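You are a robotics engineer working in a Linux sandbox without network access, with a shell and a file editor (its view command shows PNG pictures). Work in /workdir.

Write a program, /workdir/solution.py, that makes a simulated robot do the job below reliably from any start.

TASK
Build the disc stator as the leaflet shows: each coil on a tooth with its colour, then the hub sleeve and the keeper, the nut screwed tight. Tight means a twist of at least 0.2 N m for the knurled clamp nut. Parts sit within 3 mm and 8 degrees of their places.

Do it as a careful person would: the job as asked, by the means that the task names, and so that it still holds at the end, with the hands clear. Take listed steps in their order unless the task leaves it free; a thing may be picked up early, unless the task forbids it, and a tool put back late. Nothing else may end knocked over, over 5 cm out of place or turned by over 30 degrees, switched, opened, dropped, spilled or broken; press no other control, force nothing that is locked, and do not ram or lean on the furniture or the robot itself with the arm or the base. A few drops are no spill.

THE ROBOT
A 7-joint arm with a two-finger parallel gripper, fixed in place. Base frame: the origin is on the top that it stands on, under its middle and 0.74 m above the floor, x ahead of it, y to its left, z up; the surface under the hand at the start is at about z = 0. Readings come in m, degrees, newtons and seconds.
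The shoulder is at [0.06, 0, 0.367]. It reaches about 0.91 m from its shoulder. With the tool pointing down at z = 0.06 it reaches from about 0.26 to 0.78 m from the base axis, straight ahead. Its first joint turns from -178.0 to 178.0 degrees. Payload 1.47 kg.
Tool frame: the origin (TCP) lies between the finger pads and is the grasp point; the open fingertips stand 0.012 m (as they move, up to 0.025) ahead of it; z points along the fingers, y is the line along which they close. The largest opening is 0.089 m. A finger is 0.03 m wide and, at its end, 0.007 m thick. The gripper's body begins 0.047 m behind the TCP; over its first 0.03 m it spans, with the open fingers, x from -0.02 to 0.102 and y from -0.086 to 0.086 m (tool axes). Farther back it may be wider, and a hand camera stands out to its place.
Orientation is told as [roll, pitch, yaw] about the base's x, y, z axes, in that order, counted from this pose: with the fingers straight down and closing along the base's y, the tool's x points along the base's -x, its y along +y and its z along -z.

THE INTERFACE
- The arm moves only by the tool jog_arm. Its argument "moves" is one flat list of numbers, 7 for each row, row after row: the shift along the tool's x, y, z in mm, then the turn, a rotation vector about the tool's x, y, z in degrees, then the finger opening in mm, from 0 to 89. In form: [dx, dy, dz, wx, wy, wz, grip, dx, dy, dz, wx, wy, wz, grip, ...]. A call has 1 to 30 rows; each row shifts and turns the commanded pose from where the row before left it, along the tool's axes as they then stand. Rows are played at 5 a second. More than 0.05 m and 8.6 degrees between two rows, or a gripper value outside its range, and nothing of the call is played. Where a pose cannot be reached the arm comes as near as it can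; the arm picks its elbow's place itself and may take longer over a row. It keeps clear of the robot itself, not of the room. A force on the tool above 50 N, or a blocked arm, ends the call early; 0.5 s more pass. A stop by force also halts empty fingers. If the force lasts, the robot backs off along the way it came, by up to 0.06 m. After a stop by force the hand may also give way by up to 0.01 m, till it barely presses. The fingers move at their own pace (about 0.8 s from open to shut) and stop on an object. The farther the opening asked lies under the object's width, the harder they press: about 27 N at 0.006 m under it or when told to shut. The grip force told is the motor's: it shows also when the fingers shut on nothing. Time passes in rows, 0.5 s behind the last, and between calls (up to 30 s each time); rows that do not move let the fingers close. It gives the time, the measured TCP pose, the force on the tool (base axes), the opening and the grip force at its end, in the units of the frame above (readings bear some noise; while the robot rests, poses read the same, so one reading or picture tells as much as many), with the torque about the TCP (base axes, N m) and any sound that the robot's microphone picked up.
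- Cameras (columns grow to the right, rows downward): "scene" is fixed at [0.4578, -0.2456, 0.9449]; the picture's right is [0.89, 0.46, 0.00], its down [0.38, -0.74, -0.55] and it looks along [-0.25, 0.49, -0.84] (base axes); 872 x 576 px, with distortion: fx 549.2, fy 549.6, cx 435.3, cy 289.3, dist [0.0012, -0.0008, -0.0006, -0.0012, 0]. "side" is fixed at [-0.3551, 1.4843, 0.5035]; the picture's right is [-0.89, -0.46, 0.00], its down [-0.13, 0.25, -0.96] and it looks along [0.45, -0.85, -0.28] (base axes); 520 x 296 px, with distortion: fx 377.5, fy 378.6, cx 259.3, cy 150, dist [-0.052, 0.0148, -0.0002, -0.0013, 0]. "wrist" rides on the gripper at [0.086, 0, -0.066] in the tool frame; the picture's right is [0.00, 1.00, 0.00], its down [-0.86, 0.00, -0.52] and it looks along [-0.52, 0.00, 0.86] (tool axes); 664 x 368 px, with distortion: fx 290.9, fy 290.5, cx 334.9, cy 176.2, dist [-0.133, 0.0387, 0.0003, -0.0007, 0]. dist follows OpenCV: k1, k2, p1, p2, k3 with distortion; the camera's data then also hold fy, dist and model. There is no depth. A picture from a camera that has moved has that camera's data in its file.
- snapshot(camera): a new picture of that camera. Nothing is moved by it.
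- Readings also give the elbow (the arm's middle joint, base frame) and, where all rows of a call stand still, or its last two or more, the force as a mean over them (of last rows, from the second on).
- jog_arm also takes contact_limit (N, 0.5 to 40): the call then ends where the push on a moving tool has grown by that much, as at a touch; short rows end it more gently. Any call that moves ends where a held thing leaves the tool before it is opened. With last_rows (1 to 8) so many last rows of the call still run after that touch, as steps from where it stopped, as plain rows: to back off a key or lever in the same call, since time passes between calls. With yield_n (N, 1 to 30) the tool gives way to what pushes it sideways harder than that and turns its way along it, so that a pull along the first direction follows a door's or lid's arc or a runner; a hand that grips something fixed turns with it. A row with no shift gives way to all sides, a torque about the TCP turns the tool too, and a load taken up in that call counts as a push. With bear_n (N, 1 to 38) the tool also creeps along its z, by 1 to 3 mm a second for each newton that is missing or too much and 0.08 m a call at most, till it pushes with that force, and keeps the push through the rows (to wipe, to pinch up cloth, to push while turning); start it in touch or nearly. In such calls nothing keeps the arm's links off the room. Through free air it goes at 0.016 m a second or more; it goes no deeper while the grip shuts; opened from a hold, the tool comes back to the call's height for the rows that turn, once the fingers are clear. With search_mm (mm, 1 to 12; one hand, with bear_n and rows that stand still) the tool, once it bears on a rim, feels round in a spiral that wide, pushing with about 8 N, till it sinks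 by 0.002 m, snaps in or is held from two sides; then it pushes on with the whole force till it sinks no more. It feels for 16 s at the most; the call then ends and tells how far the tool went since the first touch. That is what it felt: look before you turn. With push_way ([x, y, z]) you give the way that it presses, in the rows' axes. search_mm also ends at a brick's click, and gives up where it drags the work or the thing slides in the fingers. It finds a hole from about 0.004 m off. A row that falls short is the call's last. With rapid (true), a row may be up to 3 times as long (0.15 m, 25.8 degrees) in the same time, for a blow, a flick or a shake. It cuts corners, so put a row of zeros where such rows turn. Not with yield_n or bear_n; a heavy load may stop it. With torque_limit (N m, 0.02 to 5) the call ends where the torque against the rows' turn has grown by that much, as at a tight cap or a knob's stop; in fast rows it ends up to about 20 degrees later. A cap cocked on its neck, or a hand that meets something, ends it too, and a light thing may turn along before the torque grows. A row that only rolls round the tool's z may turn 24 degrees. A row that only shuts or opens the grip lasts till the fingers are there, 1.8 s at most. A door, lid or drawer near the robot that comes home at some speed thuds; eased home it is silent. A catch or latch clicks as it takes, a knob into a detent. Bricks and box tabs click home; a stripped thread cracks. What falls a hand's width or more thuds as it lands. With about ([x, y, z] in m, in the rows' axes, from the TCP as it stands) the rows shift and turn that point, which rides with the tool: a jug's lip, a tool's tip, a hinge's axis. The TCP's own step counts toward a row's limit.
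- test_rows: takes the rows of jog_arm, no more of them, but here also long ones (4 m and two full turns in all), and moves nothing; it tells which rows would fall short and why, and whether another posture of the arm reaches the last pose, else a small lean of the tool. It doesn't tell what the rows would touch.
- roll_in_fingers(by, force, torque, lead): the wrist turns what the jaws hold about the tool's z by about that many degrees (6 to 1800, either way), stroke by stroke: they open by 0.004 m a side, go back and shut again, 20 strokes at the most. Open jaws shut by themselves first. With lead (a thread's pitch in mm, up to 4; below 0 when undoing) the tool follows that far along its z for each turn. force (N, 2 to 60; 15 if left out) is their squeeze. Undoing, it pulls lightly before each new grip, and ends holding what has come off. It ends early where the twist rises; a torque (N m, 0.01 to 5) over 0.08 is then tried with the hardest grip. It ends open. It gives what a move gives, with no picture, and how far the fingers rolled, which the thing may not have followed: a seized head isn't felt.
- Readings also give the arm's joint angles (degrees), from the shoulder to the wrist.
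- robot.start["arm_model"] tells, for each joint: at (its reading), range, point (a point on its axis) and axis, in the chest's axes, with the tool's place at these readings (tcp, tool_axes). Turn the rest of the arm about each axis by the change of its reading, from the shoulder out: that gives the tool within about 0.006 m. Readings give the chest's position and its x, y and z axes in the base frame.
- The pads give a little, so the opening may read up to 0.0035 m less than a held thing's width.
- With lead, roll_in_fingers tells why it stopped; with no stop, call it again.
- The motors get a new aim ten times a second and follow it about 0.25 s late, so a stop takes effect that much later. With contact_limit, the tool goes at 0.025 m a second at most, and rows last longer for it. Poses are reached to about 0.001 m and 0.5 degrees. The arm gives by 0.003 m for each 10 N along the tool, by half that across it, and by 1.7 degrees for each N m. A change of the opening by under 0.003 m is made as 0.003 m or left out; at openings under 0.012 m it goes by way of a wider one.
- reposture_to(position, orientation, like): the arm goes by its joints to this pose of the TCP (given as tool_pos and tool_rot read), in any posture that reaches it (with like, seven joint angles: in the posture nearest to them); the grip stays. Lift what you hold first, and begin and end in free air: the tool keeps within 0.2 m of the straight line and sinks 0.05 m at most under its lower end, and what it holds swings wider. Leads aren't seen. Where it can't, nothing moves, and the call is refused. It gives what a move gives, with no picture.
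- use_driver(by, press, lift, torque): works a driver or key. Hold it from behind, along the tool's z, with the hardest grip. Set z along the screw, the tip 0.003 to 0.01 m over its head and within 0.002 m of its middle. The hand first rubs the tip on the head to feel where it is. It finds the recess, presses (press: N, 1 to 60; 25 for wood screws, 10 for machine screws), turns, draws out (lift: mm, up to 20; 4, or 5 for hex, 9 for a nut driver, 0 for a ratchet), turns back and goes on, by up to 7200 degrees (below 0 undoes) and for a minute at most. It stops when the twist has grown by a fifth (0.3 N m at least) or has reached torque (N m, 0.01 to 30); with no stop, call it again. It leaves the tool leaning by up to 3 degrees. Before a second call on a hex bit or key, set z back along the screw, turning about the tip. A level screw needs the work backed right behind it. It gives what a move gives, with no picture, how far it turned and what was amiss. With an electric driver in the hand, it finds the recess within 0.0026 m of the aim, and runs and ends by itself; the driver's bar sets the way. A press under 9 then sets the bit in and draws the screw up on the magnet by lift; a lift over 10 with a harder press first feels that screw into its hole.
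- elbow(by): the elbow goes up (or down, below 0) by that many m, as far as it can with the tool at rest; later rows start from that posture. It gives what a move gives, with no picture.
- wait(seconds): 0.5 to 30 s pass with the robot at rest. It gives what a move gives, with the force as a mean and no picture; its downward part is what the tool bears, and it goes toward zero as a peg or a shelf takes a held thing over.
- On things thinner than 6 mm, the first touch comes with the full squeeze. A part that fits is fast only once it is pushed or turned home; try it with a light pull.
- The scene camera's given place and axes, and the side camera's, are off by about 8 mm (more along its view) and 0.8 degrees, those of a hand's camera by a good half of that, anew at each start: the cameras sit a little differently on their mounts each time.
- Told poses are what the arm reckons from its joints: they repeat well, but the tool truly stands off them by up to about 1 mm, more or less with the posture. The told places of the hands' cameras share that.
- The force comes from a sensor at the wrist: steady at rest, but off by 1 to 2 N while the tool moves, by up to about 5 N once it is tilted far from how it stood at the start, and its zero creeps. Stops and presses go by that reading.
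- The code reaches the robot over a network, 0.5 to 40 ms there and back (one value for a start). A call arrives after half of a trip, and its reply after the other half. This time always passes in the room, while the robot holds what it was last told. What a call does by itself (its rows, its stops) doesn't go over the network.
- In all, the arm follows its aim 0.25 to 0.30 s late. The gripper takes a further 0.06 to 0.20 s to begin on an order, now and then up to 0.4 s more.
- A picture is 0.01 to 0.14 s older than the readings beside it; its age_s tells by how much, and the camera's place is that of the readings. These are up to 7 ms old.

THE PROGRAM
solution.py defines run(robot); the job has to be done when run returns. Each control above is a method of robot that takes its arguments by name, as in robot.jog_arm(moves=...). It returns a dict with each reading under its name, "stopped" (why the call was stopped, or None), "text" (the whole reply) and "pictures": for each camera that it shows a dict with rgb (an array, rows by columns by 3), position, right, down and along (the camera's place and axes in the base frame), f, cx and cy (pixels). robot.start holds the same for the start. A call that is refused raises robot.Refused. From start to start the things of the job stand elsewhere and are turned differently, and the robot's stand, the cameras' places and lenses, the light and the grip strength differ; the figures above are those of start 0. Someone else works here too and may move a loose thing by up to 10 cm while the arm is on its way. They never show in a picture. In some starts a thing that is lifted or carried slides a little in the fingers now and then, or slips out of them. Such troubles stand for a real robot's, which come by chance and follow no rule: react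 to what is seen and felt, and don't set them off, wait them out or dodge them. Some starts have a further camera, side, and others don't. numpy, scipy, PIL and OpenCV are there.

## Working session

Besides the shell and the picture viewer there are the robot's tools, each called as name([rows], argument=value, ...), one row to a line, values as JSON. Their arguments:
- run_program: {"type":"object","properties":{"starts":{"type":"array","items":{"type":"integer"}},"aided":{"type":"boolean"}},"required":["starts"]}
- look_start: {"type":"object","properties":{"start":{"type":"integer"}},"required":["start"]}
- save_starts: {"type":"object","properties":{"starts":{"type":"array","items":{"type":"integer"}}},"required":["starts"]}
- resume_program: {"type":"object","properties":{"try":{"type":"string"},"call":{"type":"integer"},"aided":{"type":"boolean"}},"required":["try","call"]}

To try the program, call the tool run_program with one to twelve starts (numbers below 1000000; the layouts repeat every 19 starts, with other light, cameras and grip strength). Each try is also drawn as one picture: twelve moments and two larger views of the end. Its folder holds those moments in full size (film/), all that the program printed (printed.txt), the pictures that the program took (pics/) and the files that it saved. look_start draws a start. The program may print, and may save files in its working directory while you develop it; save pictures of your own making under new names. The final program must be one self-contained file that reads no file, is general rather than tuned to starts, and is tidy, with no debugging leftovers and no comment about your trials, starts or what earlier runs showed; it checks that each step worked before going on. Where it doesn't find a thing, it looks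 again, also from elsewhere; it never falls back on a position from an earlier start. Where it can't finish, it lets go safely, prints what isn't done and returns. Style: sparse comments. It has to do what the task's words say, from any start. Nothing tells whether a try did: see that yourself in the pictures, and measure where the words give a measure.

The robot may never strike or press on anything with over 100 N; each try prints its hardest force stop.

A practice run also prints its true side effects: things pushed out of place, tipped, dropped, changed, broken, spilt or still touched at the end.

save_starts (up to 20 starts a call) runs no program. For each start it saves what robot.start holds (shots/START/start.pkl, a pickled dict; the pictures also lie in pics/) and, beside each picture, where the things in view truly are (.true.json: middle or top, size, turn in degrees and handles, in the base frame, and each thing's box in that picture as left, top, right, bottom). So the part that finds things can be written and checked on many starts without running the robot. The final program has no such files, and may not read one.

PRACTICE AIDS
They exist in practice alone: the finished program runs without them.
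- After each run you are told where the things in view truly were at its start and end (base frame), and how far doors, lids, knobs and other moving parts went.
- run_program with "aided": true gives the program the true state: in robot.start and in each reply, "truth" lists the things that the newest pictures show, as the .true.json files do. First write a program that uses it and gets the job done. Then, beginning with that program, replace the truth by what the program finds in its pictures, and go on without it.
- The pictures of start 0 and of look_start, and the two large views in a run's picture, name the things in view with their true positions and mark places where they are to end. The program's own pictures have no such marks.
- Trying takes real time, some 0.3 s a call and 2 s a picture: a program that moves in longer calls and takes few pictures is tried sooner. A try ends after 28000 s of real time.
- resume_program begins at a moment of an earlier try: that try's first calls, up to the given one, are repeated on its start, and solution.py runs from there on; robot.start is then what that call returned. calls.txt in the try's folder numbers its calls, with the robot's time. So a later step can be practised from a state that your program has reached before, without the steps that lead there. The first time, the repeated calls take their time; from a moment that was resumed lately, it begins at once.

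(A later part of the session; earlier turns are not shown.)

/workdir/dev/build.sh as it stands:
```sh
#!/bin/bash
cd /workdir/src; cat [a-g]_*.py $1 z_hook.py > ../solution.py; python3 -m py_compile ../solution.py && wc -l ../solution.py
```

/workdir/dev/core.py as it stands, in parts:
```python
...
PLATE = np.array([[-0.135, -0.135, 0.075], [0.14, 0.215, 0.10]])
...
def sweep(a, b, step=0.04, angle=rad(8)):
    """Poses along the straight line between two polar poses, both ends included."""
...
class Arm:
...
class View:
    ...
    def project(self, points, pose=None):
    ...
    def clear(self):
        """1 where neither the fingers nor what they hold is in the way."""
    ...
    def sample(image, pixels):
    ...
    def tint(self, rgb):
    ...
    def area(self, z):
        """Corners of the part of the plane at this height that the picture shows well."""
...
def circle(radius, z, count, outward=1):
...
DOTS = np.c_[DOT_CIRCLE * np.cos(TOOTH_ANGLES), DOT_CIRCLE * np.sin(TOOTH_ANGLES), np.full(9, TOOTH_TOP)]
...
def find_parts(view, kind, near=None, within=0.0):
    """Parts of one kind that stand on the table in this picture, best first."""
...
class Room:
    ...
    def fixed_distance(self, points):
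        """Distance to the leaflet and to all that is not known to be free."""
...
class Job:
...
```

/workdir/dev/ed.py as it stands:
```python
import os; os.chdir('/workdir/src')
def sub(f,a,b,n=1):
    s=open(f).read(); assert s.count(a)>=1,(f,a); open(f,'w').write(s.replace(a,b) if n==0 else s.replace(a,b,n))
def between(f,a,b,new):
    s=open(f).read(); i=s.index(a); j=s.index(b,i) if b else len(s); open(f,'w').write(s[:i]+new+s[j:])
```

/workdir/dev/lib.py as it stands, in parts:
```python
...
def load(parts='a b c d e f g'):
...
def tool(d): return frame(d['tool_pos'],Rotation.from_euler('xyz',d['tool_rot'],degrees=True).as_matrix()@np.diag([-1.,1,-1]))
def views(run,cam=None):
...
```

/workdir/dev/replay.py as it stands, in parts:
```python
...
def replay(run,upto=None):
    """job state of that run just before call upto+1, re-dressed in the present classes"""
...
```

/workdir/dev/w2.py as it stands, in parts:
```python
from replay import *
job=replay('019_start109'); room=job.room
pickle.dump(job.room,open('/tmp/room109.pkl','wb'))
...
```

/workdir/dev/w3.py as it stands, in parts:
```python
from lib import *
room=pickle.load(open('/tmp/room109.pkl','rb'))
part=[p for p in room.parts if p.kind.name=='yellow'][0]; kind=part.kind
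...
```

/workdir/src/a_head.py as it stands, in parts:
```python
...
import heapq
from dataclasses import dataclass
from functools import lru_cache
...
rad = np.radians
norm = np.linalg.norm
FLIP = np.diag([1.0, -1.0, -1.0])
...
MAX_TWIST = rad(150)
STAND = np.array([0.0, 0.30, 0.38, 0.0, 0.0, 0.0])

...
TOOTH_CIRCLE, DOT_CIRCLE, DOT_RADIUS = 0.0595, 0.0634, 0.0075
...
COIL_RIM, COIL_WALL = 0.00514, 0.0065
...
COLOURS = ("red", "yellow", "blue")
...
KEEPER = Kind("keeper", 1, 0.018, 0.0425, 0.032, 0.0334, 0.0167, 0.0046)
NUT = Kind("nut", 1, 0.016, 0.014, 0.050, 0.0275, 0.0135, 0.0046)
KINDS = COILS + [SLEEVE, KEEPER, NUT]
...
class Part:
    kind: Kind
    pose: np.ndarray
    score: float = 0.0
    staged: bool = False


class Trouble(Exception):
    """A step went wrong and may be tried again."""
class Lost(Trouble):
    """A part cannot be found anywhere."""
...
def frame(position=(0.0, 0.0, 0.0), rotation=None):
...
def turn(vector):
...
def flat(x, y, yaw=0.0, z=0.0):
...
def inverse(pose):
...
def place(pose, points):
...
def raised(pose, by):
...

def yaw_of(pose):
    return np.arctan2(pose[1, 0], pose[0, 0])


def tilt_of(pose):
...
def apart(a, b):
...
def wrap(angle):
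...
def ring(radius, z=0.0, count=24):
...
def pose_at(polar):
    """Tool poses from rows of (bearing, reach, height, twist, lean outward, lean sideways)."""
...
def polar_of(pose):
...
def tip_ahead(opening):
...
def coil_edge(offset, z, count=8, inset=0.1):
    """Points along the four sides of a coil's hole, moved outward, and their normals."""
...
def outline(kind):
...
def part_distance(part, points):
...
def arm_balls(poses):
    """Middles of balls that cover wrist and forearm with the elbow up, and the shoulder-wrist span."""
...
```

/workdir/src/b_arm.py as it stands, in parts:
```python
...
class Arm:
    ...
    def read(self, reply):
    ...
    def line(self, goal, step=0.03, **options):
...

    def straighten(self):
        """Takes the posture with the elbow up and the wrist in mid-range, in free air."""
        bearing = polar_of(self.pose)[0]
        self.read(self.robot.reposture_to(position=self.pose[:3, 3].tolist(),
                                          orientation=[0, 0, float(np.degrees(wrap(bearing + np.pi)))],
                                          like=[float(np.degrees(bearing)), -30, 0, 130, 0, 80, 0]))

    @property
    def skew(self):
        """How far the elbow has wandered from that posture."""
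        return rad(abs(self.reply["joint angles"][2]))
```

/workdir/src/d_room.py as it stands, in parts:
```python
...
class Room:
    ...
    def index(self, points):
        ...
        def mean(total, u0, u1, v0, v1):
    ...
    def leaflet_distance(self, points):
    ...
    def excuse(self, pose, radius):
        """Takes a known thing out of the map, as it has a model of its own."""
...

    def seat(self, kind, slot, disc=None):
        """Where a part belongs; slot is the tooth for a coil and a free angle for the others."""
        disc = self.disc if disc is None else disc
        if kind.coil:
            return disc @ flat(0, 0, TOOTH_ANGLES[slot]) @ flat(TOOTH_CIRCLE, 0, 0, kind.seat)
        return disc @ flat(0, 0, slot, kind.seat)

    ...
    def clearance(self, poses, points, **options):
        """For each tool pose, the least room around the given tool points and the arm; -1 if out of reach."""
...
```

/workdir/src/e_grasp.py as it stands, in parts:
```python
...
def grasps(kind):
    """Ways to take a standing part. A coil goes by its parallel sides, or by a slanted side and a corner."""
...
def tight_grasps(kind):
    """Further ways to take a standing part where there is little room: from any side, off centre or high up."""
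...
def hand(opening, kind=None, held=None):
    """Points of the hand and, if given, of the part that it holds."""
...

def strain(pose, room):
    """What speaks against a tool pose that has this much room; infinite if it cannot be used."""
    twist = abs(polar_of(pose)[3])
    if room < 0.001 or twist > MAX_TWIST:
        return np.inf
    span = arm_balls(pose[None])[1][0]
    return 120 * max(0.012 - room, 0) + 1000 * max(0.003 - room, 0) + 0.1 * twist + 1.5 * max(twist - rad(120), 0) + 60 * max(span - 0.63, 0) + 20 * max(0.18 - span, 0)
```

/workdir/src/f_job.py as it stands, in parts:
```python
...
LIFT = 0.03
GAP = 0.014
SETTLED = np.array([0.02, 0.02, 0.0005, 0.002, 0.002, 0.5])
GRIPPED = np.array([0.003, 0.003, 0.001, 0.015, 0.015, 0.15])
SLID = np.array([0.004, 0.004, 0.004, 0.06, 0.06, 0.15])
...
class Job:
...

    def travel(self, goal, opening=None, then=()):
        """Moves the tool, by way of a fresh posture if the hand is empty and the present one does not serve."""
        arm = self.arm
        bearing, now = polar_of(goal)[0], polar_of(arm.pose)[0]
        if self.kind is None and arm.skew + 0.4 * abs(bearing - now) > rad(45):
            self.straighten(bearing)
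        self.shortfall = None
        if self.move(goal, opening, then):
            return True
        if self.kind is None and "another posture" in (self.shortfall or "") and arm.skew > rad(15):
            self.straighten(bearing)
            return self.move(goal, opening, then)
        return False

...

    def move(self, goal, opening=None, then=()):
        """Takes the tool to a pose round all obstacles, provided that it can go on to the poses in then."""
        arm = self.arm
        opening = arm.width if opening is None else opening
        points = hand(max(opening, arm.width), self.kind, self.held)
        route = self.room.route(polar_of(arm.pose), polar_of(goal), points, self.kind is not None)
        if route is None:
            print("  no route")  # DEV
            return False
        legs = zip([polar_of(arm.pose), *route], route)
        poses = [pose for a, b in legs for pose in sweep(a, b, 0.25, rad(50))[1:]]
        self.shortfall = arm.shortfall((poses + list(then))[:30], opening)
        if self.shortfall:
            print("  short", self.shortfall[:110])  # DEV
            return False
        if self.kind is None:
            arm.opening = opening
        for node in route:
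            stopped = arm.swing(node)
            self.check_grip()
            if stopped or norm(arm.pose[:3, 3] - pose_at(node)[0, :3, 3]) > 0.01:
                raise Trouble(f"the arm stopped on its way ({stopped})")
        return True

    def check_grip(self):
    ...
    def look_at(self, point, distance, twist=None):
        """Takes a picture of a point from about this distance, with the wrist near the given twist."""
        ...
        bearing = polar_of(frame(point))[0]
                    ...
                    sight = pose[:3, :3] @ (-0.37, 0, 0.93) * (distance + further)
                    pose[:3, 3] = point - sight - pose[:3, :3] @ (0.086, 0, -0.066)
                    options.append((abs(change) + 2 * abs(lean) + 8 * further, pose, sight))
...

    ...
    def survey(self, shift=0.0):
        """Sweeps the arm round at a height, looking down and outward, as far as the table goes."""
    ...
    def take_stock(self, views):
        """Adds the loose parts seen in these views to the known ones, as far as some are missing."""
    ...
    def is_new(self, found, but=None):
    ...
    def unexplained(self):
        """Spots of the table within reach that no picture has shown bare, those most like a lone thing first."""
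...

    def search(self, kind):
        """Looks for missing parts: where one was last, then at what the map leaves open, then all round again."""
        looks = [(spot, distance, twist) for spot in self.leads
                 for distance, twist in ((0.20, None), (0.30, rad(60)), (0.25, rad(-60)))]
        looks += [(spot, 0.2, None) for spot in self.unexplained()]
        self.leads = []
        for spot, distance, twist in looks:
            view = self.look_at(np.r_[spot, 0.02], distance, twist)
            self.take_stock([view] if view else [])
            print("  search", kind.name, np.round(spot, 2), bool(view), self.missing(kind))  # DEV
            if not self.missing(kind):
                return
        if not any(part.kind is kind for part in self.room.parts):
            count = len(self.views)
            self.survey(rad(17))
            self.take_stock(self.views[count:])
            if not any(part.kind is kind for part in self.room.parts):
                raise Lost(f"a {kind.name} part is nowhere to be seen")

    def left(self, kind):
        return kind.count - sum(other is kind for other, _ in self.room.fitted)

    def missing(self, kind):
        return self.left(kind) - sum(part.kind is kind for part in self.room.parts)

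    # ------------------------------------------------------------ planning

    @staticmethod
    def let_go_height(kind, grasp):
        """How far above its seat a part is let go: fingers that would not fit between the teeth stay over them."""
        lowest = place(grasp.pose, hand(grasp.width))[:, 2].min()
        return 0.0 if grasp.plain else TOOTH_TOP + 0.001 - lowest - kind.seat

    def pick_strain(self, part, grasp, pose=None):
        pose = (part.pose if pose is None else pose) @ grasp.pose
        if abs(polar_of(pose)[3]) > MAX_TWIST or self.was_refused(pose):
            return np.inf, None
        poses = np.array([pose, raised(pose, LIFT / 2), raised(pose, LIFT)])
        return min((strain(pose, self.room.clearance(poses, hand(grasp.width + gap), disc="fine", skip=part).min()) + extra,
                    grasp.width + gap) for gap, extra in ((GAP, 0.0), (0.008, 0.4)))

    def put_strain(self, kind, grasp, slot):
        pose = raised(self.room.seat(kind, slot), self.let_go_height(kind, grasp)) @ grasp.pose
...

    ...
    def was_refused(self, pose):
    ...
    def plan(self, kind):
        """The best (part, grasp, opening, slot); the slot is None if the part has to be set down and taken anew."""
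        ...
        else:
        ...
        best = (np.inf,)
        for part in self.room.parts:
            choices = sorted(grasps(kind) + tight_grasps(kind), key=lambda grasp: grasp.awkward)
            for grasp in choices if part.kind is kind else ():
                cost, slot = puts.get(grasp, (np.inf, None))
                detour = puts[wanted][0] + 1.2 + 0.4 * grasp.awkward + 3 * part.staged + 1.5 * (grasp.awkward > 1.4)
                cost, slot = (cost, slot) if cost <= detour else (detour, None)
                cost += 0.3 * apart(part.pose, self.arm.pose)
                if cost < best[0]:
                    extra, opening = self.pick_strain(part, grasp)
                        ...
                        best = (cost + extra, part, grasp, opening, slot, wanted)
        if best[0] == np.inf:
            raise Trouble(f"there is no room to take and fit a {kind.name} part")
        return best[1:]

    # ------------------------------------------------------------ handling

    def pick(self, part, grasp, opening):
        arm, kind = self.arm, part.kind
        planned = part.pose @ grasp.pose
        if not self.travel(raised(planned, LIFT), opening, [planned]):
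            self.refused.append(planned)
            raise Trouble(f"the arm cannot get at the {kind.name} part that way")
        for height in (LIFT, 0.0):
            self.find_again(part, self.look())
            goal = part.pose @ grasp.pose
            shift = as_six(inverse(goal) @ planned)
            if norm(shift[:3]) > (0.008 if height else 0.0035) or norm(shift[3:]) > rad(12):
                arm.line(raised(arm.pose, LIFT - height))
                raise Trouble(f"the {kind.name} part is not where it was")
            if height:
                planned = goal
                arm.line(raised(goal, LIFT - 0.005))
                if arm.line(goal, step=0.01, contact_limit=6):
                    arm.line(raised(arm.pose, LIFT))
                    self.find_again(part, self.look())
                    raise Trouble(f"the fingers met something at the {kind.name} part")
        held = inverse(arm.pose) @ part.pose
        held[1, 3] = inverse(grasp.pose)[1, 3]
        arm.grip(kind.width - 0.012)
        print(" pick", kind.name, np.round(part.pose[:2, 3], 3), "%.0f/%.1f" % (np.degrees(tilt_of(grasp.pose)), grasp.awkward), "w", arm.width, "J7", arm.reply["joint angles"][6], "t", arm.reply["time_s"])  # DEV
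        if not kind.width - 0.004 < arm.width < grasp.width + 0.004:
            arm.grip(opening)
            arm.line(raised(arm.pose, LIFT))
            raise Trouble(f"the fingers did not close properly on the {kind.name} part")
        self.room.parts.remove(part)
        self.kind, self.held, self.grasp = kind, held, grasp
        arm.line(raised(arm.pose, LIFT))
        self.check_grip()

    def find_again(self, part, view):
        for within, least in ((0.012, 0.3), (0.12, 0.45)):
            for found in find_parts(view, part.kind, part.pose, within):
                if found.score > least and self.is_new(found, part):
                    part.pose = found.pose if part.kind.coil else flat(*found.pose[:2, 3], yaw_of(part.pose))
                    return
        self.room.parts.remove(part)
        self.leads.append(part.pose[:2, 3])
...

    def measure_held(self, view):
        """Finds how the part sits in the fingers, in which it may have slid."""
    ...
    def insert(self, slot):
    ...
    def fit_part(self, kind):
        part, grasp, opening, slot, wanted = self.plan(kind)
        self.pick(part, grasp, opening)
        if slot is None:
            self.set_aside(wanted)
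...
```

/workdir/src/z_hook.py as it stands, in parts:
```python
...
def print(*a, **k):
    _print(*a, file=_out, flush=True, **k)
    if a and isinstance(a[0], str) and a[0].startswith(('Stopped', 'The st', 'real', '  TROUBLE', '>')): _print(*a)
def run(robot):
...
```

```bash
cd /workdir/src; cp -r /workdir/src /workdir/dev/src_021; PYTHONPATH=../dev python3 - <<'E'
from ed import *
sub('a_head.py','''    staged: bool = False
''','''    staged: bool = False
    fallen: bool = False
''')
sub('a_head.py','''STAND = np''','''CAMERA = np.array([0.086, 0.0, -0.066])
STAND = np''')
sub('a_head.py','''def yaw_of(pose):''','''def backed(tool, by):
    """A tool pose drawn back as straight upward as can be done without moving along the fingers' closing line."""
    way = (0, 0, 1) - tool[2, 1] * tool[:3, 1]
    return frame(by * way / norm(way)) @ tool


def yaw_of(pose):''')
between('b_arm.py','    def straighten(self):',None,'''    def straighten(self):
        """Takes the posture with the elbow up and the wrist in mid-range, in free air, if need be in stages."""
        bearing = np.degrees(polar_of(self.pose)[0])
        position, orientation = self.pose[:3, 3].tolist(), [0, 0, float(bearing % 360 - 180)]
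        for share in (1.0, 0.5, 1.0, 0.25, 0.5, 1.0):
            if self.skew > rad(10):
                like = np.array(self.reply["joint angles"])
                like += share * ((bearing, -30, 0, 130, 0, 80, 0) - like)
                with suppress(self.robot.Refused):
                    self.read(self.robot.reposture_to(position=position, orientation=orientation, like=like.tolist()))

    @property
    def skew(self):
        """How far elbow or forearm have wandered from that posture."""
        joints = self.reply["joint angles"]
        return rad(max(abs(joints[2]), abs(joints[4]) - 45))
''')
sub('a_head.py','from dataclasses','from contextlib import suppress\nfrom dataclasses')
between('f_job.py','    def travel(self','    def move(self','''    def travel(self, goal, opening=None, then=(), insist=False):
        """Moves the tool, by way of a fresh posture if the hand is empty and the present one does not serve.

        To insist is to try a posture in which the shoulder trails behind, too."""
        arm, bearing = self.arm, polar_of(goal)[0]
        stands = [np.clip(bearing, rad(-120), rad(90))]
        if insist:
            stands.insert(int(abs(bearing) < rad(100)), stands[0] - np.copysign(rad(60), bearing))
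        if self.kind is None and arm.skew + 0.4 * abs(bearing - polar_of(arm.pose)[0]) > rad(45):
            self.straighten(stands.pop(0))
        while not self.move(goal, opening, then):
            if self.kind is not None or not stands or "another posture" not in (self.shortfall or ""):
                return False
            self.straighten(stands.pop(0))
        return True

    def straighten(self, bearing):
        for visited in (bearing, polar_of(self.arm.pose)[0], bearing):
            if self.move(pose_at(np.r_[visited, STAND[1:]])[0]):
                self.arm.straighten()
                print("  straighten", np.round(self.arm.reply["joint angles"]))  # DEV
                if visited == bearing:
                    return

''')
sub('f_job.py','''        if route is None:
            print("  no route")  # DEV
''','''        if route is None:
            print("  no route")  # DEV
            self.shortfall = None
''')
sub('f_job.py','pose[:3, :3] @ (0.086, 0, -0.066)','pose[:3, :3] @ CAMERA')

open('c_x_fallen.py','w').write('''

# ---------------------------------------------------------------- parts that have fallen anyhow

HUES = {"red": (-3, 15), "copper": (-37, 16), "yellow": (-73, 15), "nut": (-77, 17), "blue": (114, 28)}


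@lru_cache(maxsize=None)
def skin(kind):
    """A part's surface about its middle: for each look, points and their normals scaled by area."""
    half, up = kind.height / 2, np.array([0.0, 0.0, 1.0])

    def face(points, area):
        return points, np.tile(np.sign(points[0, 2]) * up * area / len(points), (len(points), 1))

    def wall(points, normals, area):
        return points, normals * area / len(points)

    if kind.coil:
        patches = {kind.name: [face(coil_edge(COIL_RIM / 2, z, 6, 0.0)[0], 7.0) for z in (half, -half)],
                   "copper": [wall(*coil_edge(COIL_WALL, z, 5, 0.0), 8.0) for z in (0.005, -0.005)]}
    else:
        ends = (half,) if kind is KEEPER else (half, -half)
        patches = {kind.name: [face(ring(kind.face - inset, z, 12), 2.6) for z in ends for inset in (0.002, 0.006)]
                   + [wall(*circle(kind.face, z, 16), 8.0) for z in (half - 0.003, 0.005 - half)],
                   "bore": [face(ring(kind.bore / 2, z, 4), 1.5) for z in ends]}
    if kind is KEEPER:
        patches["keeper"] += [face(ring(radius, 0.003 - half, 20) + up * 0.0, -22.0) for radius in (0.027, 0.040)]
    return {look: [np.vstack(arrays) for arrays in zip(*parts)] for look, parts in patches.items()}


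def odds(view, look):
    """For each pixel, from -1 to 1, whether it has this look."""
    rgb = cv2.GaussianBlur(view.rgb, (0, 0), 0.8)
    red, blue = np.moveaxis(view.tint(rgb) - np.float32([0.13, 0.12]), -1, 0)
    vivid, light = np.hypot(red, blue), np.log((rgb[..., 1] + 4) / view.camera.table[1])
    if look in HUES:
        hue, width = rad(HUES[look])
        value = np.minimum(2.5 - 2.5 * abs(wrap(np.arctan2(blue, red) - hue)) / width, (vivid - 0.17) / 0.08)
    elif look == "sleeve":
        value = np.minimum((0.09 - vivid) / 0.03, (light + 0.25) / 0.15)
    elif look == "keeper":
        value = np.minimum((0.10 - vivid) / 0.03, (-0.3 - light) / 0.15)
    else:
        value = (-0.6 - light) / 0.2
    return (np.clip(value, -1, 1) * view.clear()).astype(np.float32)


class Evidence:
    """What several pictures tell about where a part lies; known is (looks, points) for each thing that could mislead."""

    def __init__(self, views, kind, known):
        self.views, self.kind, self.images = views, kind, []
        for view in views:
            self.images.append({look: odds(view, look) for look in skin(kind)})
            for looks, points in known:
                pixels, mask = view.project(points), np.ones(view.rgb.shape[:2], np.float32)
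                if pixels.min() > -999:
                    cv2.fillConvexPoly(mask, cv2.convexHull(pixels.astype(np.int32)), 0.0)
                for look in set(looks) & set(skin(kind)):
                    np.minimum(self.images[-1][look], mask, out=self.images[-1][look])

    def agreement(self, middles):
        """For each pose of the part's middle, how much of its surface looks right, and how much is in view."""
        right, shown = 0.0, 1e-6
        for view, images in zip(self.views, self.images):
            for look, (points, normals) in skin(self.kind).items():
                rays = place(middles, points)
                values = view.sample(images[look], view.project(rays))
                rays = view.pose[:3, 3] - rays
                rays /= norm(rays, axis=2, keepdims=True)
                turned = normals @ np.swapaxes(middles[:, :3, :3], 1, 2)
                facing = np.maximum((turned * rays).sum(2), 0)
                if look == "sleeve":  # bare metal shows the table's colour where it mirrors the table
                    facing *= 2 * facing * turned[..., 2] / (normals ** 2).sum(1) > rays[..., 2] + 0.1
                right, shown = right + (facing * values).sum(1), shown + facing.sum(1)
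        return right, shown

    def spots(self, near, within):
        """The likeliest places for the part's middle."""
        spots = np.moveaxis(np.mgrid[-within:within:0.004, -within:within:0.004, 0.01:0.06:0.01], 0, -1) + (*near, 0)
        votes = 0.0
        for view, images in zip(self.views, self.images):
            image = np.maximum.reduce([np.maximum(image, 0) for look, image in images.items() if look != "bore"])
            blur = 0.4 * self.kind.radius * view.focal[0] / norm(view.pose[:3, 3] - (*near, 0.02))
            votes += np.sqrt(view.sample(cv2.GaussianBlur(image, (0, 0), blur), view.project(spots)))
        found = []
        while len(found) < 3:
            found.append(spots[np.unravel_index(votes.argmax(), votes.shape)])
            votes[norm(spots[..., :2] - found[-1][:2], axis=3) < self.kind.radius + 0.01] = 0
        return found

    def best(self, spot):
        """The part that best explains the pictures near this spot, found by breeding poses."""
        random, kind = np.random.default_rng(0), self.kind
        middles = np.tile(frame(spot), (4000, 1, 1))
        middles[:, :3, :3] = Rotation.random(len(middles), random_state=0).as_matrix()
        for size in np.geomspace(1.0, 0.04, 16):
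            fresh = slice(0 if size == 1 else 60, None)
            count = len(middles[fresh])
            middles[fresh, :3, 3] += random.normal(0, 0.007 * size, (count, 3))
            middles[fresh, :3, :3] @= Rotation.from_rotvec(random.normal(0, 0.4 * size, (count, 3))).as_matrix()
            right, shown = self.agreement(middles)
            sunk = -place(middles, outline(kind) - (0, 0, kind.height / 2))[..., 2].min(1)
            order = np.argsort(-right + 2000 * np.maximum(sunk - 0.001, 0) * len(self.views))
            middles = np.tile(middles[order[:60]], (10, 1, 1))
        middle = middles[0] if middles[0, 2, 2] > 0 or kind is KEEPER else middles[0] @ frame(rotation=FLIP)
        return Part(kind, middle @ frame((0, 0, -kind.height / 2)), right[order[0]] / shown[order[0]], fallen=True)
''')
sub('c_x_fallen.py',' + up * 0.0, -22.0',', -22.0')

sub('d_room.py','''    def seat(self, kind''','''    def lookalikes(self):
        """The known things as (looks, points), which a fallen part must not be taken for."""
        parts = self.parts + [Part(kind, self.seat(kind, slot)) for kind, slot in self.fitted]
        known = [((part.kind.name, "copper" if part.kind.coil else "bore", "nut" if part.kind.name == "yellow" else None,
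                   "yellow" if part.kind is NUT else None), place(part.pose, outline(part.kind))) for part in parts]
        known += [((*COLOURS, "nut"), place(self.disc, dot + ring(DOT_RADIUS + 0.001))) for dot in DOTS]
        return known

    def seat(self, kind''')

between('f_job.py','    def search(self','    def left(self','''    def search(self, kind):
        """Looks for missing parts: where one was last, then at what the map leaves open, then all round again."""
        rounds = [(spot, ((0.20, None), (0.30, rad(60)), (0.25, rad(-60)))) for spot in self.leads]
        rounds += [(spot, ((0.20, None),)) for spot in self.unexplained()]
        self.leads = []
        for spot, stands in rounds:
            count = len(self.views)
            for distance, twist in stands:
                self.look_at(np.r_[spot, 0.02], distance, twist)
                self.take_stock(self.views[count:][-1:])
                print("  search", kind.name, np.round(spot, 2), self.missing(kind))  # DEV
                if not self.missing(kind):
                    return
            if len(self.views) > count:
                self.find_fallen(kind, self.views[count:], spot)
            if not self.missing(kind):
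                return
        if not any(part.kind is kind for part in self.room.parts):
            count = len(self.views)
            self.survey(rad(17))
            self.take_stock(self.views[count:])
            if not any(part.kind is kind for part in self.room.parts):
                raise Lost(f"a {kind.name} part is nowhere to be seen")

    def find_fallen(self, kind, views, near):
        """Looks for a part that lies on its side, leans on something or rests on the disc."""
        room = self.room
        evidence = Evidence(views, kind, room.lookalikes())
        spots = [spot for spot in evidence.spots(near, 0.17) if room.leaflet is None or room.leaflet_distance(spot) > 0]
        for rough in sorted(map(evidence.best, spots), key=lambda part: -part.score):
            print("  rough %.2f" % rough.score, np.round(rough.pose[:3, 3], 3), "%.0f" % np.degrees(tilt_of(rough.pose)))  # DEV
            if rough.score < 0.25:
                break
            middle, count = place(rough.pose, np.array([[0, 0, kind.height / 2]]))[0], len(self.views)
            for twist in rad([-115, 0, 115]):
                self.look_at(middle, 0.12, twist)
            self.take_stock(self.views[count:])
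            if self.missing(kind):
                part = Evidence(self.views[count:] or views, kind, room.lookalikes()).best(middle)
                print("> fallen", kind.name, "%.2f" % part.score, np.round(place(part.pose, np.array([[0, 0, kind.height / 2]]))[0], 3), "%.0f" % np.degrees(tilt_of(part.pose)), self.arm.reply["time_s"])  # DEV
                if part.score > 0.5:
                    room.parts.append(part)
                    room.excuse(part.pose, kind.radius + 0.025)
            if not self.missing(kind):
                return

''')

between('f_job.py','        if abs(polar_of(pose)[3]) > MAX_TWIST or self.was_refused(pose):\n            return np.inf, None','    def put_strain','''        if (abs(polar_of(pose)[3]) > MAX_TWIST or self.was_refused(pose) or pose[2, 2] > -0.5 or abs(pose[2, 1]) > 0.7
                or place(pose, hand(grasp.width + GAP))[:, 2].min() < 0.002):
            return np.inf, None
        poses = np.array([backed(pose, LIFT * share) for share in (0, 0.5, 1)])
        return min((strain(pose, self.room.clearance(poses, hand(grasp.width + gap), disc="fine", skip=part).min()) + extra,
                    grasp.width + gap) for gap, extra in ((GAP, 0.0), (0.008, 0.4)))

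''')
sub('f_job.py','''        for part in self.room.parts:
            choices = sorted(grasps(kind) + tight_grasps(kind), key=lambda grasp: grasp.awkward)
            for grasp in choices if part.kind is kind else ():
                cost, slot = puts.get(grasp, (np.inf, None))
''','''        for part in self.room.parts:
            choices = sorted(grasps(kind) + tight_grasps(kind), key=lambda grasp: grasp.awkward)
            for grasp in choices if part.kind is kind else ():
                cost, slot = (np.inf, None) if part.fallen else puts.get(grasp, (np.inf, None))
''')
sub('f_job.py','''                cost += 0.3 * apart(part.pose, self.arm.pose)
''','''                cost += 0.3 * apart(part.pose, self.arm.pose) - 20 * part.fallen
''')
sub('f_job.py','''        if best[0] == np.inf:
            raise Trouble(f"there is no room to take and fit a {kind.name} part")
        return best[1:]
''','''        if puts[wanted][0] == np.inf:
            self.refused.clear()
            raise Trouble(f"there is no room to fit a {kind.name} part")
        return best[1:]
''')
between('f_job.py','    def pick(self','    def measure_held','''    def pick(self, part, grasp, opening):
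        arm, kind = self.arm, part.kind
        if not part.fallen and not shows_top(backed(part.pose @ grasp.pose, LIFT), part):
            self.recheck(part, self.look_at(part.pose[:3, 3], 0.15), 0.004)
        goal = part.pose @ grasp.pose
        if not self.travel(backed(goal, LIFT), opening, [goal], insist=True):
            self.refused.append(goal)
            raise Trouble(f"the arm cannot get at the {kind.name} part that way")
        if shows_top(arm.pose, part):
            self.recheck(part, self.look(), 0.008)
        goal = part.pose @ grasp.pose
        arm.line(backed(goal, LIFT - 0.005))
        try:
            if arm.line(goal, step=0.01, contact_limit=6):
                self.forget(part)
                raise Trouble(f"the fingers met something at the {kind.name} part")
            if shows_top(arm.pose, part):
                self.recheck(part, self.look(), 0.0035)
            held = inverse(arm.pose) @ part.pose
            held[1, 3] = inverse(grasp.pose)[1, 3]
            arm.grip(kind.width - 0.012)
            print(" pick", kind.name, np.round(part.pose[:2, 3], 3), "%.0f/%.1f" % (np.degrees(tilt_of(grasp.pose)), grasp.awkward), "w", arm.width, "J7", arm.reply["joint angles"][6], "t", arm.reply["time_s"])  # DEV
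            if not kind.width - 0.004 < arm.width < grasp.width + 0.004:
                arm.grip(opening)
                self.forget(part)
                raise Trouble(f"the fingers did not close properly on the {kind.name} part")
            self.room.parts.remove(part)
            self.kind, self.held, self.grasp = kind, held, grasp
        finally:
            arm.line(backed(arm.pose, LIFT))
        self.check_grip()

    def forget(self, part):
        self.room.parts.remove(part)
        self.leads.append(part.pose[:2, 3])

    def recheck(self, part, view, tolerance):
        """Brings a standing part's pose up to date; it is trouble if it has moved by more than the tolerance."""
        before = part.pose
        for within, least in ((0.012, 0.3), (0.12, 0.45)) if view else ():
            for found in find_parts(view, part.kind, before, within):
                if found.score > least and self.is_new(found, part):
                    part.pose = found.pose if part.kind.coil else flat(*found.pose[:2, 3], yaw_of(before))
                    if apart(part.pose, before) > tolerance or abs(yaw_of(inverse(before) @ part.pose)) > rad(12):
                        raise Trouble(f"the {part.kind.name} part is not where it was")
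                    return
        if view:
            self.forget(part)
            raise Trouble(f"the {part.kind.name} part has gone")

    def drag(self, kind):
        """Draws a part that offers no grip into the open, with the shut fingertips behind it."""
        arm, room, options = self.arm, self.room, []
        part = next(part for part in room.parts if part.kind is kind)
        if not part.fallen:
            self.recheck(part, self.look_at(part.pose[:3, 3], 0.18), 0.008)
        body = place(part.pose, outline(kind))
        for heading in rad(np.arange(0, 360, 15)):
            pull = frame(turn((0, 0, heading)) @ (DRAG, 0, 0))
            way = np.vstack([body + share * pull[:3, 3] for share in (0.25, 0.5, 0.75, 1.0)]) + (0, 0, 0.002)
            if room.distance(way, "fine", part).min() > 0.002 and room.table[room.index(way[-len(body):])].any():
                after = flat(*(pull @ part.pose)[:2, 3], yaw_of(part.pose))
                grip = min(self.pick_strain(part, grasp, after)[0] + grasp.awkward for grasp in grasps(kind)[::3])
                for start in pushers(part, heading):
                    poses = np.array([raised(start, LIFT), start, pull @ start, raised(pull @ start, LIFT)])
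                    free = room.clearance([*poses, (start + poses[2]) / 2], hand(0.0), disc="fine", skip=part).min()
                    options.append((min(grip, 10) + strain(start, free) + strain(poses[2], free) + tilt_of(start), poses))
        for cost, poses in sorted(options, key=lambda option: option[0])[:12]:
            if np.isfinite(cost) and self.travel(poses[0], 0.0, poses[1:], insist=True):
                print("> drag", np.round(poses[1:3, :3, 3], 3).tolist(), np.round(np.degrees(polar_of(poses[1])[3:])), "%.1f" % cost)  # DEV
                if not arm.line(poses[1], step=0.01, contact_limit=5):
                    arm.line(poses[2], step=0.01, contact_limit=6)
                arm.line(raised(arm.pose, LIFT))
                room.parts.remove(part)
                self.leads.append(part.pose[:2, 3] + (arm.pose - poses[1])[:2, 3])
                return
        self.refused.clear()
        raise Trouble(f"there is no room to take the {kind.name} part")

''')
sub('f_job.py','''        part, grasp, opening, slot, wanted = self.plan(kind)
        self.pick(part, grasp, opening)
''','''        plan = self.plan(kind)
        if not plan:
            self.drag(kind)
            return
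        part, grasp, opening, slot, wanted = plan
        self.pick(part, grasp, opening)
''')
sub('f_job.py','GAP = 0.014\n','GAP = 0.014\nDRAG = 0.08\n')
sub('e_grasp.py','''def strain(pose''','''def pushers(part, heading):
    """Tool poses with the shut fingertips close behind a part, their flat side toward this heading."""
    fingers, way = hand(0.0), turn((0, 0, heading))
    fingers, middle = fingers[fingers[:, 2] > -0.03], place(part.pose, outline(part.kind)).mean(0)
    for roll in rad([0, 20, -20, 35, -35, 50, -50]):
        for pitch in rad([0, 12, -12, 25, -25]):
            for side in (1, -1):
                rotation = way @ turn((pitch, roll, 0)) @ turn((0, 0, side * np.pi / 2)) @ FLIP
                pose = frame(middle - tip_ahead(0.0) * rotation[:, 2], rotation)
                pose[2, 3] += 0.006 - place(pose, fingers)[:, 2].min()
                while part_distance(part, place(pose, fingers)).min() < 0.005 or apart(pose, part.pose) < 0.01:
                    pose[:3, 3] -= 0.004 * way[:, 0]
                yield pose


def shows_top(tool, part):
    """Whether from this tool pose the wrist camera sees a standing part's top well."""
    sight = tool[:3, :3] @ CAMERA + tool[:3, 3] - part.pose[:3, 3] - (0, 0, part.kind.height)
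    return not part.fallen and sight[2] > 0.4 * norm(sight[:2])


def strain(pose''')
sub('e_grasp.py','''                while part_distance(part, place(pose, fingers)).min() < 0.005 or apart(pose, part.pose) < 0.01:
                    pose[:3, 3] -= 0.004 * way[:, 0]
''','''                pose[:3, 3] -= 0.01 * way[:, 0]
                while min(part_distance(part, place(raised(pose, by), fingers)).min() for by in (0, 0.01)) < 0.005:
                    pose[:3, 3] -= 0.004 * way[:, 0]
''')
E
../dev/build.sh; cd ../dev; cat > w8.py <<'E'
from replay import *
import time
job=replay('019_start109'); room=job.room
job.look_at=lambda *a:None
def trav(g,o,then,insist): print(np.round(polar_of(then[0])*[57.3,1,1,57.3,57.3,57.3],2),np.round(then[0][:3,3],3),np.round(then[1][:3,3],3),room.clearance([g,*then],hand(0.0),disc='fine',skip=[p for p in room.parts if p.kind.name=='yellow'][0]).round(3),arm_balls(then[:1])[1].round(3)); return False
job.travel=trav
np.set_printoptions(suppress=True,linewidth=170)
t=time.time(); print(job.plan(KINDS[1]),time.time()-t)
try: job.drag(KINDS[1])
except Trouble as e: print(e)
print(time.time()-t)
E
python3 w8.py
```

```text
1738 ../solution.py
trouble there is no room to take and fit a yellow part
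() 1.5978984832763672
there is no room to take the yellow part
2.7012996673583984
```

```bash
cd /workdir/dev; cat > w9.py <<'E'
from lib import *
np.set_printoptions(suppress=True,linewidth=170)
room=pickle.load(open('/tmp/room109.pkl','rb'))
part=[p for p in room.parts if p.kind.name=='yellow'][0]; kind=part.kind
body = place(part.pose, outline(kind))
for heading in rad(np.arange(-135,-44, 15)):
    pull = frame(turn((0, 0, heading)) @ (DRAG, 0, 0))
    way = np.vstack([body + share * pull[:3, 3] for share in (0.25, 0.5, 0.75, 1.0)]) + (0, 0, 0.002)
    print(round(np.degrees(heading)),room.distance(way, "fine", part).min().round(3), room.table[room.index(way[-len(body):])].any())
    res=[]
    for start in pushers(part, heading):
        poses = np.array([raised(start, LIFT), start, pull @ start, raised(pull @ start, LIFT)])
        P=place(poses,hand(0.0)); outside=np.maximum(PLATE[0]-P,P-PLATE[1]); pl=(norm(np.maximum(outside,0),axis=2)+np.minimum(outside.max(2),0)).min()
        free = room.clearance(poses, hand(0.0), disc="fine", skip=part)
        res.append((min(room.distance(P.reshape(-1,3),'fine',part).min(),arm_balls(poses)[1].min()-0.13),*free,pl,room.leaflet_distance(P).min(),*arm_balls(poses)[1][1:3],*np.degrees(polar_of(start)[3:])))
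    print(np.round(sorted(res,reverse=True)[:3],3))
E
python3 w9.py
```

```text
-135 -0.043 True
[[  -0.032   -0.02    -0.032   -1.      -1.      -0.012   -0.029    0.165    0.121   78.729   -4.886   24.518]
 [  -0.032   -0.02    -0.032   -1.      -1.      -0.012   -0.029    0.165    0.121 -101.271   -4.886   24.518]
 [  -0.033   -0.033   -0.033   -0.014   -0.014   -0.012   -0.03     0.219    0.155   85.963  -18.19   -26.346]]
-120 -0.028 True
[[  -0.02    -0.043   -0.043   -0.02    -1.      -0.012   -0.006    0.207    0.141 -104.454  -13.127  -29.201]
 [  -0.022   -1.      -0.022   -1.      -1.      -0.012   -0.019    0.15     0.133   67.699    9.017   30.72 ]
 [  -0.024   -0.05    -0.05    -0.032   -0.032   -0.012   -0.021    0.275    0.206 -104.144  -27.83   -32.795]]
-105 -0.008 True
[[  -0.012   -0.05    -0.05    -0.05    -0.05    -0.012    0.003    0.324    0.256 -114.652  -35.015  -43.577]
 [  -0.013   -0.003   -0.013   -0.01    -0.01    -0.01    -0.01     0.211    0.227   57.977   29.136   47.709]
 [  -0.016   -0.05    -0.05    -0.012   -0.012   -0.012   -0.013    0.251    0.181 -115.978  -26.207  -26.118]]
-90 0.012 True
[[  -0.011   -0.05    -0.05    -0.011   -0.007   -0.011   -0.005    0.244    0.18  -127.89   -27.622  -21.495]
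 [  -0.012   -0.05    -0.05    -0.03    -0.03    -0.012   -0.004    0.311    0.245 -127.745  -39.537  -30.608]
 [  -0.013   -1.      -0.013   -0.002    0.002   -0.002   -0.01     0.145    0.16    47.141   17.494   32.603]]
-75 0.011 True
[[  -0.014   -0.05    -0.05    -0.045   -0.045   -0.012    0.006    0.291    0.23  -138.588  -33.073  -37.499]
 [  -0.018   -0.05    -0.05    -0.02    -0.02    -0.011   -0.015    0.248    0.194 -141.087  -31.322  -19.696]
 [  -0.018   -0.05    -0.05    -0.035   -0.035   -0.012   -0.015    0.311    0.253 -139.698  -41.493  -30.371]]
-60 0.003 True
[[  -0.016   -0.05    -0.05    -0.016   -0.016   -0.012   -0.013    0.252    0.196   29.424  -14.111  -49.446]
 [  -0.018   -0.05    -0.05    -0.043   -0.043   -0.012   -0.003    0.288    0.236 -152.325  -33.85   -38.707]
 [  -0.022   -0.02    -0.02    -1.      -1.      -0.012   -0.018    0.181    0.132   27.741   -5.671  -36.563]]
-45 -0.006 True
[[  -0.012   -0.05    -0.05    -0.05    -0.05    -0.012   -0.007    0.298    0.258 -166.978  -35.623  -43.081]
 [  -0.018   -0.05    -0.05    -0.018   -0.018   -0.012   -0.015    0.239    0.192   14.235  -12.295  -48.465]
 [  -0.021   -1.      -1.       0.003    0.011   -0.012   -0.017    0.135    0.187    4.984   14.995   33.825]]
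```

```bash
cd /workdir/dev; cat > w10.py <<'E'
from lib import *
np.set_printoptions(suppress=True,linewidth=170)
room=pickle.load(open('/tmp/room109.pkl','rb'))
part=[p for p in room.parts if p.kind.name=='yellow'][0]; kind=part.kind
print(np.round(place(part.pose,outline(kind))[[0,3,4,7,8,11,12,15]],3))
H=hand(0.0); rng=np.random.default_rng(0)
def ev(R,tip):
    poses=np.tile(np.eye(4),(len(R),1,1)); poses[:,:3,:3]=R; poses[:,:3,3]=tip-0.0243*R[:,:,2]
    P=place(poses,H); dz=tip[...,2]-P[...,2].min(1); poses[:,2,3]+=dz; P[...,2]+=dz[:,None]
    outside=np.maximum(PLATE[0]-P,P-PLATE[1]); pl=(norm(np.maximum(outside,0),axis=2)+np.minimum(outside.max(2),0))
    lf=room.leaflet_distance(P)
    al=room.distance(P.reshape(-1,3),None,part).reshape(len(R),-1).min(1); b,span=arm_balls(poses); ar=room.fixed_distance(b.reshape(-1,3)).reshape(len(R),-1).min(1)-0.05
    return poses,np.minimum.reduce([al,ar,span-0.125]),pl,lf,span
for name,tip in (('behind',(0.162,0.104,0.006)),('behind high',(0.162,0.104,0.012)),('top',(0.162,0.07,0.018)),('near rim',(0.162,0.055,0.018))):
    R=Rotation.random(14000,random_state=1).as_matrix(); R=R[R[:,2,2]<-0.35]
    out=[ev(R[i:i+500],np.array(tip)) for i in range(0,len(R),500)]
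    poses,sc,pl,lf,span=(np.concatenate(a) for a in zip(*out))
    print(name)
    for i in np.argsort(-sc)[:5]: print('  %.3f plate %.3f leaf %.3f span %.3f'%(sc[i],pl[i].min(),lf[i].min(),span[i]),'z',np.round(poses[i,:3,2],2),'x',np.round(poses[i,:3,0],2),'y',np.round(poses[i,:3,1],2),np.round(np.degrees(polar_of(poses[i])[3:])),H[pl[i].argmin()].round(3),H[lf[i].argmin()].round(3))
E
python3 w10.py
```

```text
[[ 0.155  0.05  -0.   ]
 [ 0.185  0.056 -0.   ]
 [ 0.189  0.066  0.   ]
 [ 0.17   0.097  0.   ]
 [ 0.159  0.097  0.   ]
 [ 0.14   0.073  0.   ]
 [ 0.14   0.065  0.   ]
 [ 0.148  0.053  0.   ]]
behind
  0.007 plate 0.009 leaf 0.010 span 0.266 z [-0.46  0.81 -0.36] x [ 0.24 -0.27 -0.93] y [-0.85 -0.51 -0.07] [93.  9. 69.] [ 0.008  0.058 -0.052] [ 0.017 -0.019 -0.017]
  0.007 plate 0.014 leaf 0.010 span 0.273 z [-0.52  0.77 -0.36] x [ 0.06 -0.39 -0.92] y [-0.85 -0.5   0.16] [103.   3.  69.] [ 0.008  0.058 -0.052] [ 0.017 -0.019 -0.017]
  0.004 plate 0.012 leaf 0.007 span 0.266 z [-0.52  0.74 -0.43] x [-0.2  -0.59 -0.78] y [-0.83 -0.32  0.46] [122.   2.  65.] [ 0.02   0.052 -0.047] [-0.018 -0.023 -0.028]
  0.003 plate 0.010 leaf 0.006 span 0.249 z [-0.5   0.72 -0.48] x [ 0.39 -0.3  -0.87] y [-0.77 -0.63 -0.13] [84.  2. 61.] [-0.015  0.008  0.024] [ 0.017 -0.019 -0.017]
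  0.003 plate 0.011 leaf 0.006 span 0.269 z [-0.54  0.74 -0.4 ] x [ 0.28 -0.29 -0.91] y [-0.79 -0.61 -0.05] [87.  1. 66.] [-0.015  0.008  0.024] [ 0.017 -0.019 -0.017]
behind high
  0.009 plate 0.009 leaf 0.013 span 0.262 z [-0.46  0.81 -0.36] x [ 0.24 -0.27 -0.93] y [-0.85 -0.51 -0.07] [93.  9. 69.] [ 0.008  0.058 -0.052] [ 0.017 -0.019 -0.017]
  0.008 plate 0.014 leaf 0.011 span 0.270 z [-0.52  0.77 -0.36] x [ 0.06 -0.39 -0.92] y [-0.85 -0.5   0.16] [103.   3.  69.] [-0.015  0.008  0.024] [ 0.017 -0.019 -0.017]
  0.005 plate 0.014 leaf 0.008 span 0.251 z [-0.54  0.69 -0.48] x [ 0.11 -0.51 -0.85] y [-0.83 -0.51  0.2 ] [102.  -1.  61.] [-0.015  0.008  0.024] [ 0.017 -0.019 -0.017]
  0.005 plate 0.013 leaf 0.008 span 0.263 z [-0.52  0.74 -0.43] x [-0.2  -0.59 -0.78] y [-0.83 -0.32  0.46] [122.   2.  65.] [ 0.02   0.052 -0.047] [-0.017 -0.019 -0.017]
  0.005 plate 0.005 leaf 0.011 span 0.243 z [-0.34  0.84 -0.42] x [-0.45 -0.54 -0.71] y [-0.83 -0.05  0.56] [143.  17.  63.] [ 0.02   0.039 -0.047] [-0.017 -0.019 -0.017]
top
  0.016 plate 0.016 leaf 0.020 span 0.295 z [-0.5   0.79 -0.36] x [-0.56 -0.61 -0.56] y [-0.66 -0.07  0.75] [135. -10.  68.] [ 0.02   0.052 -0.047] [-0.016 -0.015 -0.006]
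  0.016 plate 0.016 leaf 0.022 span 0.294 z [-0.65  0.64 -0.41] x [-0.14 -0.63 -0.76] y [-0.74 -0.44  0.5 ] [102. -24.  62.] [0.008 0.008 0.024] [-0.015 -0.012  0.002]
  0.015 plate 0.018 leaf 0.018 span 0.162 z [-0.31  0.52 -0.8 ] x [ 0.95  0.14 -0.28] y [-0.03 -0.84 -0.54] [24. -2. 37.] [-0.055  0.022 -0.086] [ 0.017 -0.019 -0.017]
  0.015 plate 0.017 leaf 0.018 span 0.290 z [-0.64  0.64 -0.43] x [-0.22 -0.69 -0.7 ] y [-0.74 -0.35  0.58] [109. -22.  61.] [0.    0.008 0.024] [-0.016 -0.015 -0.006]
  0.015 plate 0.015 leaf 0.020 span 0.236 z [-0.52  0.61 -0.6 ] x [ 0.23 -0.57 -0.79] y [-0.82 -0.54  0.16] [ 87. -13.  52.] [-0.015  0.008  0.024] [ 0.005 -0.015 -0.006]
near rim
  0.020 plate 0.021 leaf 0.023 span 0.305 z [-0.49  0.79 -0.37] x [ 0.87  0.4  -0.29] y [-0.08 -0.46 -0.88] [  4. -17.  66.] [-0.015 -0.009  0.017] [0.015 0.006 0.002]
  0.020 plate 0.022 leaf 0.023 span 0.306 z [-0.64  0.65 -0.4 ] x [-0.38 -0.72 -0.58] y [-0.67 -0.22  0.71] [115. -29.  60.] [-0.008  0.008  0.024] [-0.015 -0.012  0.002]
  0.019 plate 0.021 leaf 0.022 span 0.314 z [-0.54  0.77 -0.35] x [ 0.82  0.39 -0.41] y [-0.18 -0.51 -0.84] [  9. -21.  66.] [-0.015 -0.009  0.017] [ 0.015 -0.012  0.002]
  0.019 plate 0.020 leaf 0.022 span 0.245 z [-0.6   0.47 -0.64] x [ 0.3  -0.61 -0.74] y [-0.74 -0.64  0.22] [ 75. -26.  43.] [-0.015  0.009  0.017] [ 0.015 -0.012  0.002]
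  0.018 plate 0.020 leaf 0.021 span 0.295 z [-0.47  0.79 -0.4 ] x [0.77 0.58 0.25] y [ 0.43 -0.19 -0.88] [-29. -15.  65.] [-0.02  -0.052 -0.047] [0.015 0.012 0.002]
```

```bash
cd /workdir/src; PYTHONPATH=../dev python3 - <<'E'
from ed import *
between('e_grasp.py','def pushers(','def shows_top','''@lru_cache(maxsize=None)
def hooks():
    """Leaning tool poses with the lowest corner of the shut fingertips at the origin."""
    poses = np.array([flat(0, 0, heading) @ frame(rotation=turn((0, lean, 0)) @ turn((0, 0, roll)) @ FLIP)
                      for heading in rad(np.arange(0, 360, 15)) for lean in rad([25, 37, 50])
                      for roll in rad(np.arange(0, 360, 30)) if abs(np.sin(2 * roll)) > 0.1])
    corners = place(poses, np.array([(x, y, tip_ahead(0.0)) for x in (-0.015, 0.015) for y in (-0.008, 0.008)]))
    poses[:, :3, 3] = -corners[np.arange(len(poses)), corners[..., 2].argmin(1)]
    return poses


''')
between('f_job.py','    def drag(self','    def measure_held','''    def drag(self, kind):
        """Draws a part that offers no grip into the open, with a corner of the shut fingertips in its hole."""
        arm, room, options = self.arm, self.room, []
        part = next(part for part in room.parts if part.kind is kind)
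        if not part.fallen:
            self.recheck(part, self.look_at(part.pose[:3, 3], 0.18), 0.008)
        body = place(part.pose, outline(kind))
        starts = frame((*body.mean(0)[:2], body[:, 2].max() - 0.006)) @ hooks()

        def strains(poses):
            free = [room.clearance(raised(poses, by), hand(0.0), disc="fine", skip=part) for by in (0.0, LIFT)]
            return np.array([strain(pose, least) for pose, least in zip(poses, np.minimum(*free))])

        costs = strains(starts) - 2 * starts[:, 2, 3] + 2 * starts[:, 2, 2]
        starts, costs = starts[np.argsort(costs)[:30]], np.sort(costs)[:30]
        for heading in rad(np.arange(0, 360, 15)):
            shift = turn((0, 0, heading)) @ (DRAG, 0, 0)
            way = np.vstack([body + share * shift for share in (0.25, 0.5, 0.75, 1.0)]) + (0, 0, 0.002)
            if room.distance(way, "fine", part).min() > 0.002 and room.table[room.index(way[-len(body):])].any():
                after = flat(*(part.pose[:3, 3] + shift)[:2], yaw_of(part.pose))
                grip = min(self.pick_strain(part, grasp, after)[0] + grasp.awkward for grasp in grasps(kind)[::3])
                total = costs + min(grip, 10) + strains(frame(shift / 2) @ starts) + strains(frame(shift) @ starts)
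                options += [(cost, start, shift) for cost, start in zip(total, starts) if np.isfinite(cost)]
        for cost, start, shift in sorted(options, key=lambda option: option[0])[:12]:
            if self.travel(raised(start, LIFT), 0.0, [start, frame(shift) @ start], insist=True):
                arm.line(raised(start, -0.004), step=0.004, contact_limit=3)
                print("> drag", np.round(start[:3, 3], 3), np.round(shift, 3), np.round(np.degrees(polar_of(start)[3:])), "%.1f" % cost, arm.pose[2, 3] - start[2, 3], arm.reply["ft_force"])  # DEV
                arm.line(frame(shift) @ arm.pose, step=0.008, contact_limit=8)
                arm.line(raised(arm.pose, LIFT))
                room.parts.remove(part)
                self.leads.append(part.pose[:2, 3] + (arm.pose - start)[:2, 3])
                return
        self.refused.clear()
        raise Trouble(f"there is no room to take the {kind.name} part")

''')
sub('f_job.py','costs = strains(starts) - 2 * starts[:, 2, 3] + 2 * starts[:, 2, 2]','costs = strains(starts) + 3 * starts[:, 2, 2]')
E
cd ../dev; python3 w8.py
```

```text
trouble there is no room to take and fit a yellow part
() 1.5744585990905762Traceback (most recent call last):
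  File "/workdir/dev/w8.py", line 9, in <module>
    try: job.drag(KINDS[1])
         ~~~~~~~~^^^^^^^^^^
  File "/workdir/dev/core.py", line 1429, in drag
    if self.travel(raised(start, LIFT), 0.0, [start, frame(shift) @ start], insist=True):
       ~~~~~~~~~~~^^^^^^^^^^^^^^^^^^^^^^^^^^^^^^^^^^^^^^^^^^^^^^^^^^^^^^^^^^^^^^^^^^^^^^
  File "/workdir/dev/w8.py", line 5, in trav
    def trav(g,o,then,insist): print(np.round(polar_of(then[0])*[57.3,1,1,57.3,57.3,57.3],2),np.round(then[0][:3,3],3),np.round(then[1][:3,3],3),room.clearance([g,*then],hand(0.0),disc='fine',skip=[p for p in room.parts if p.kind.name=='yellow'][0]).round(3),arm_balls(then[:1])[1].round(3)); return False
                                                                                                                                                                                                                                                                   ~~~~~~~~~^^^^^^^^^^
  File "/workdir/dev/core.py", line 267, in arm_balls
    along = poses[:, :3, 2]
            ~~~~~^^^^^^^^^^
TypeError: list indices must be integers or slices, not tuple
```

```bash
cd /workdir/src; cat > y_drop.py <<'E'


_rng = np.random.default_rng()
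_P = {"coil": 0.3, "other": 0.9}
_dropped = {}
_insert, _swing = Job.insert, Arm.swing
def _insert2(self, slot):
    key = len(self.room.fitted)
    self.arm._drop = (self, _rng.uniform(0.0, 0.10)) if _rng.random() < _P["coil" if self.kind.coil else "other"] and not _dropped.get(key) else None
    try: return _insert(self, slot)
    finally: self.arm._drop = None
def _swing2(self, polar):
    if getattr(self, "_drop", None):
        job, r = self._drop
        r = max(r, 0.065) if job.kind.coil else r
        poses = sweep(polar_of(self.pose), polar)[1:]
        near = [i for i, p in enumerate(poses) if apart(p, job.room.disc) < r + 0.005]
        if near:
            self._drop = None; _dropped[len(job.room.fitted)] = True
            i = near[0]
            rows = self.rows([self.pose, *poses[:i + 2]], self.opening)
            for k in range(i, len(rows) // 7): rows[7 * k + 6] = 1000 * self.width + 12
            rows += [0, 0, 0, 0, 0, 0, 1000 * self.width + 12] * 2
            self.read(self.robot.jog_arm(moves=rows)); self.grip(self.opening)
            t = [(x["centre"], x["tilt"]) for x in self.robot.snapshot(camera="scene").get("truth", []) if job.kind.name in x["name"]]
            print("> DROP", job.kind.name, "r %.3f" % apart(self.pose, job.room.disc), [x for x in t if x[1] > 3 or x[0][2] > 0.024][:2], self.reply["time_s"])
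            return "dropped"
    return _swing(self, polar)
Job.insert, Arm.swing = _insert2, _swing2
E
../dev/build.sh y_drop.py; grep -n "TROUBLE" z_hook.py; sed -i "s/'real', '  TROUBLE', '>'/'real', '>'/" z_hook.py; ../dev/build.sh y_drop.py
```

```text
1768 ../solution.py
28:    if a and isinstance(a[0], str) and a[0].startswith(('Stopped', 'The st', 'real', '  TROUBLE', '>')): _print(*a)
1768 ../solution.py
```

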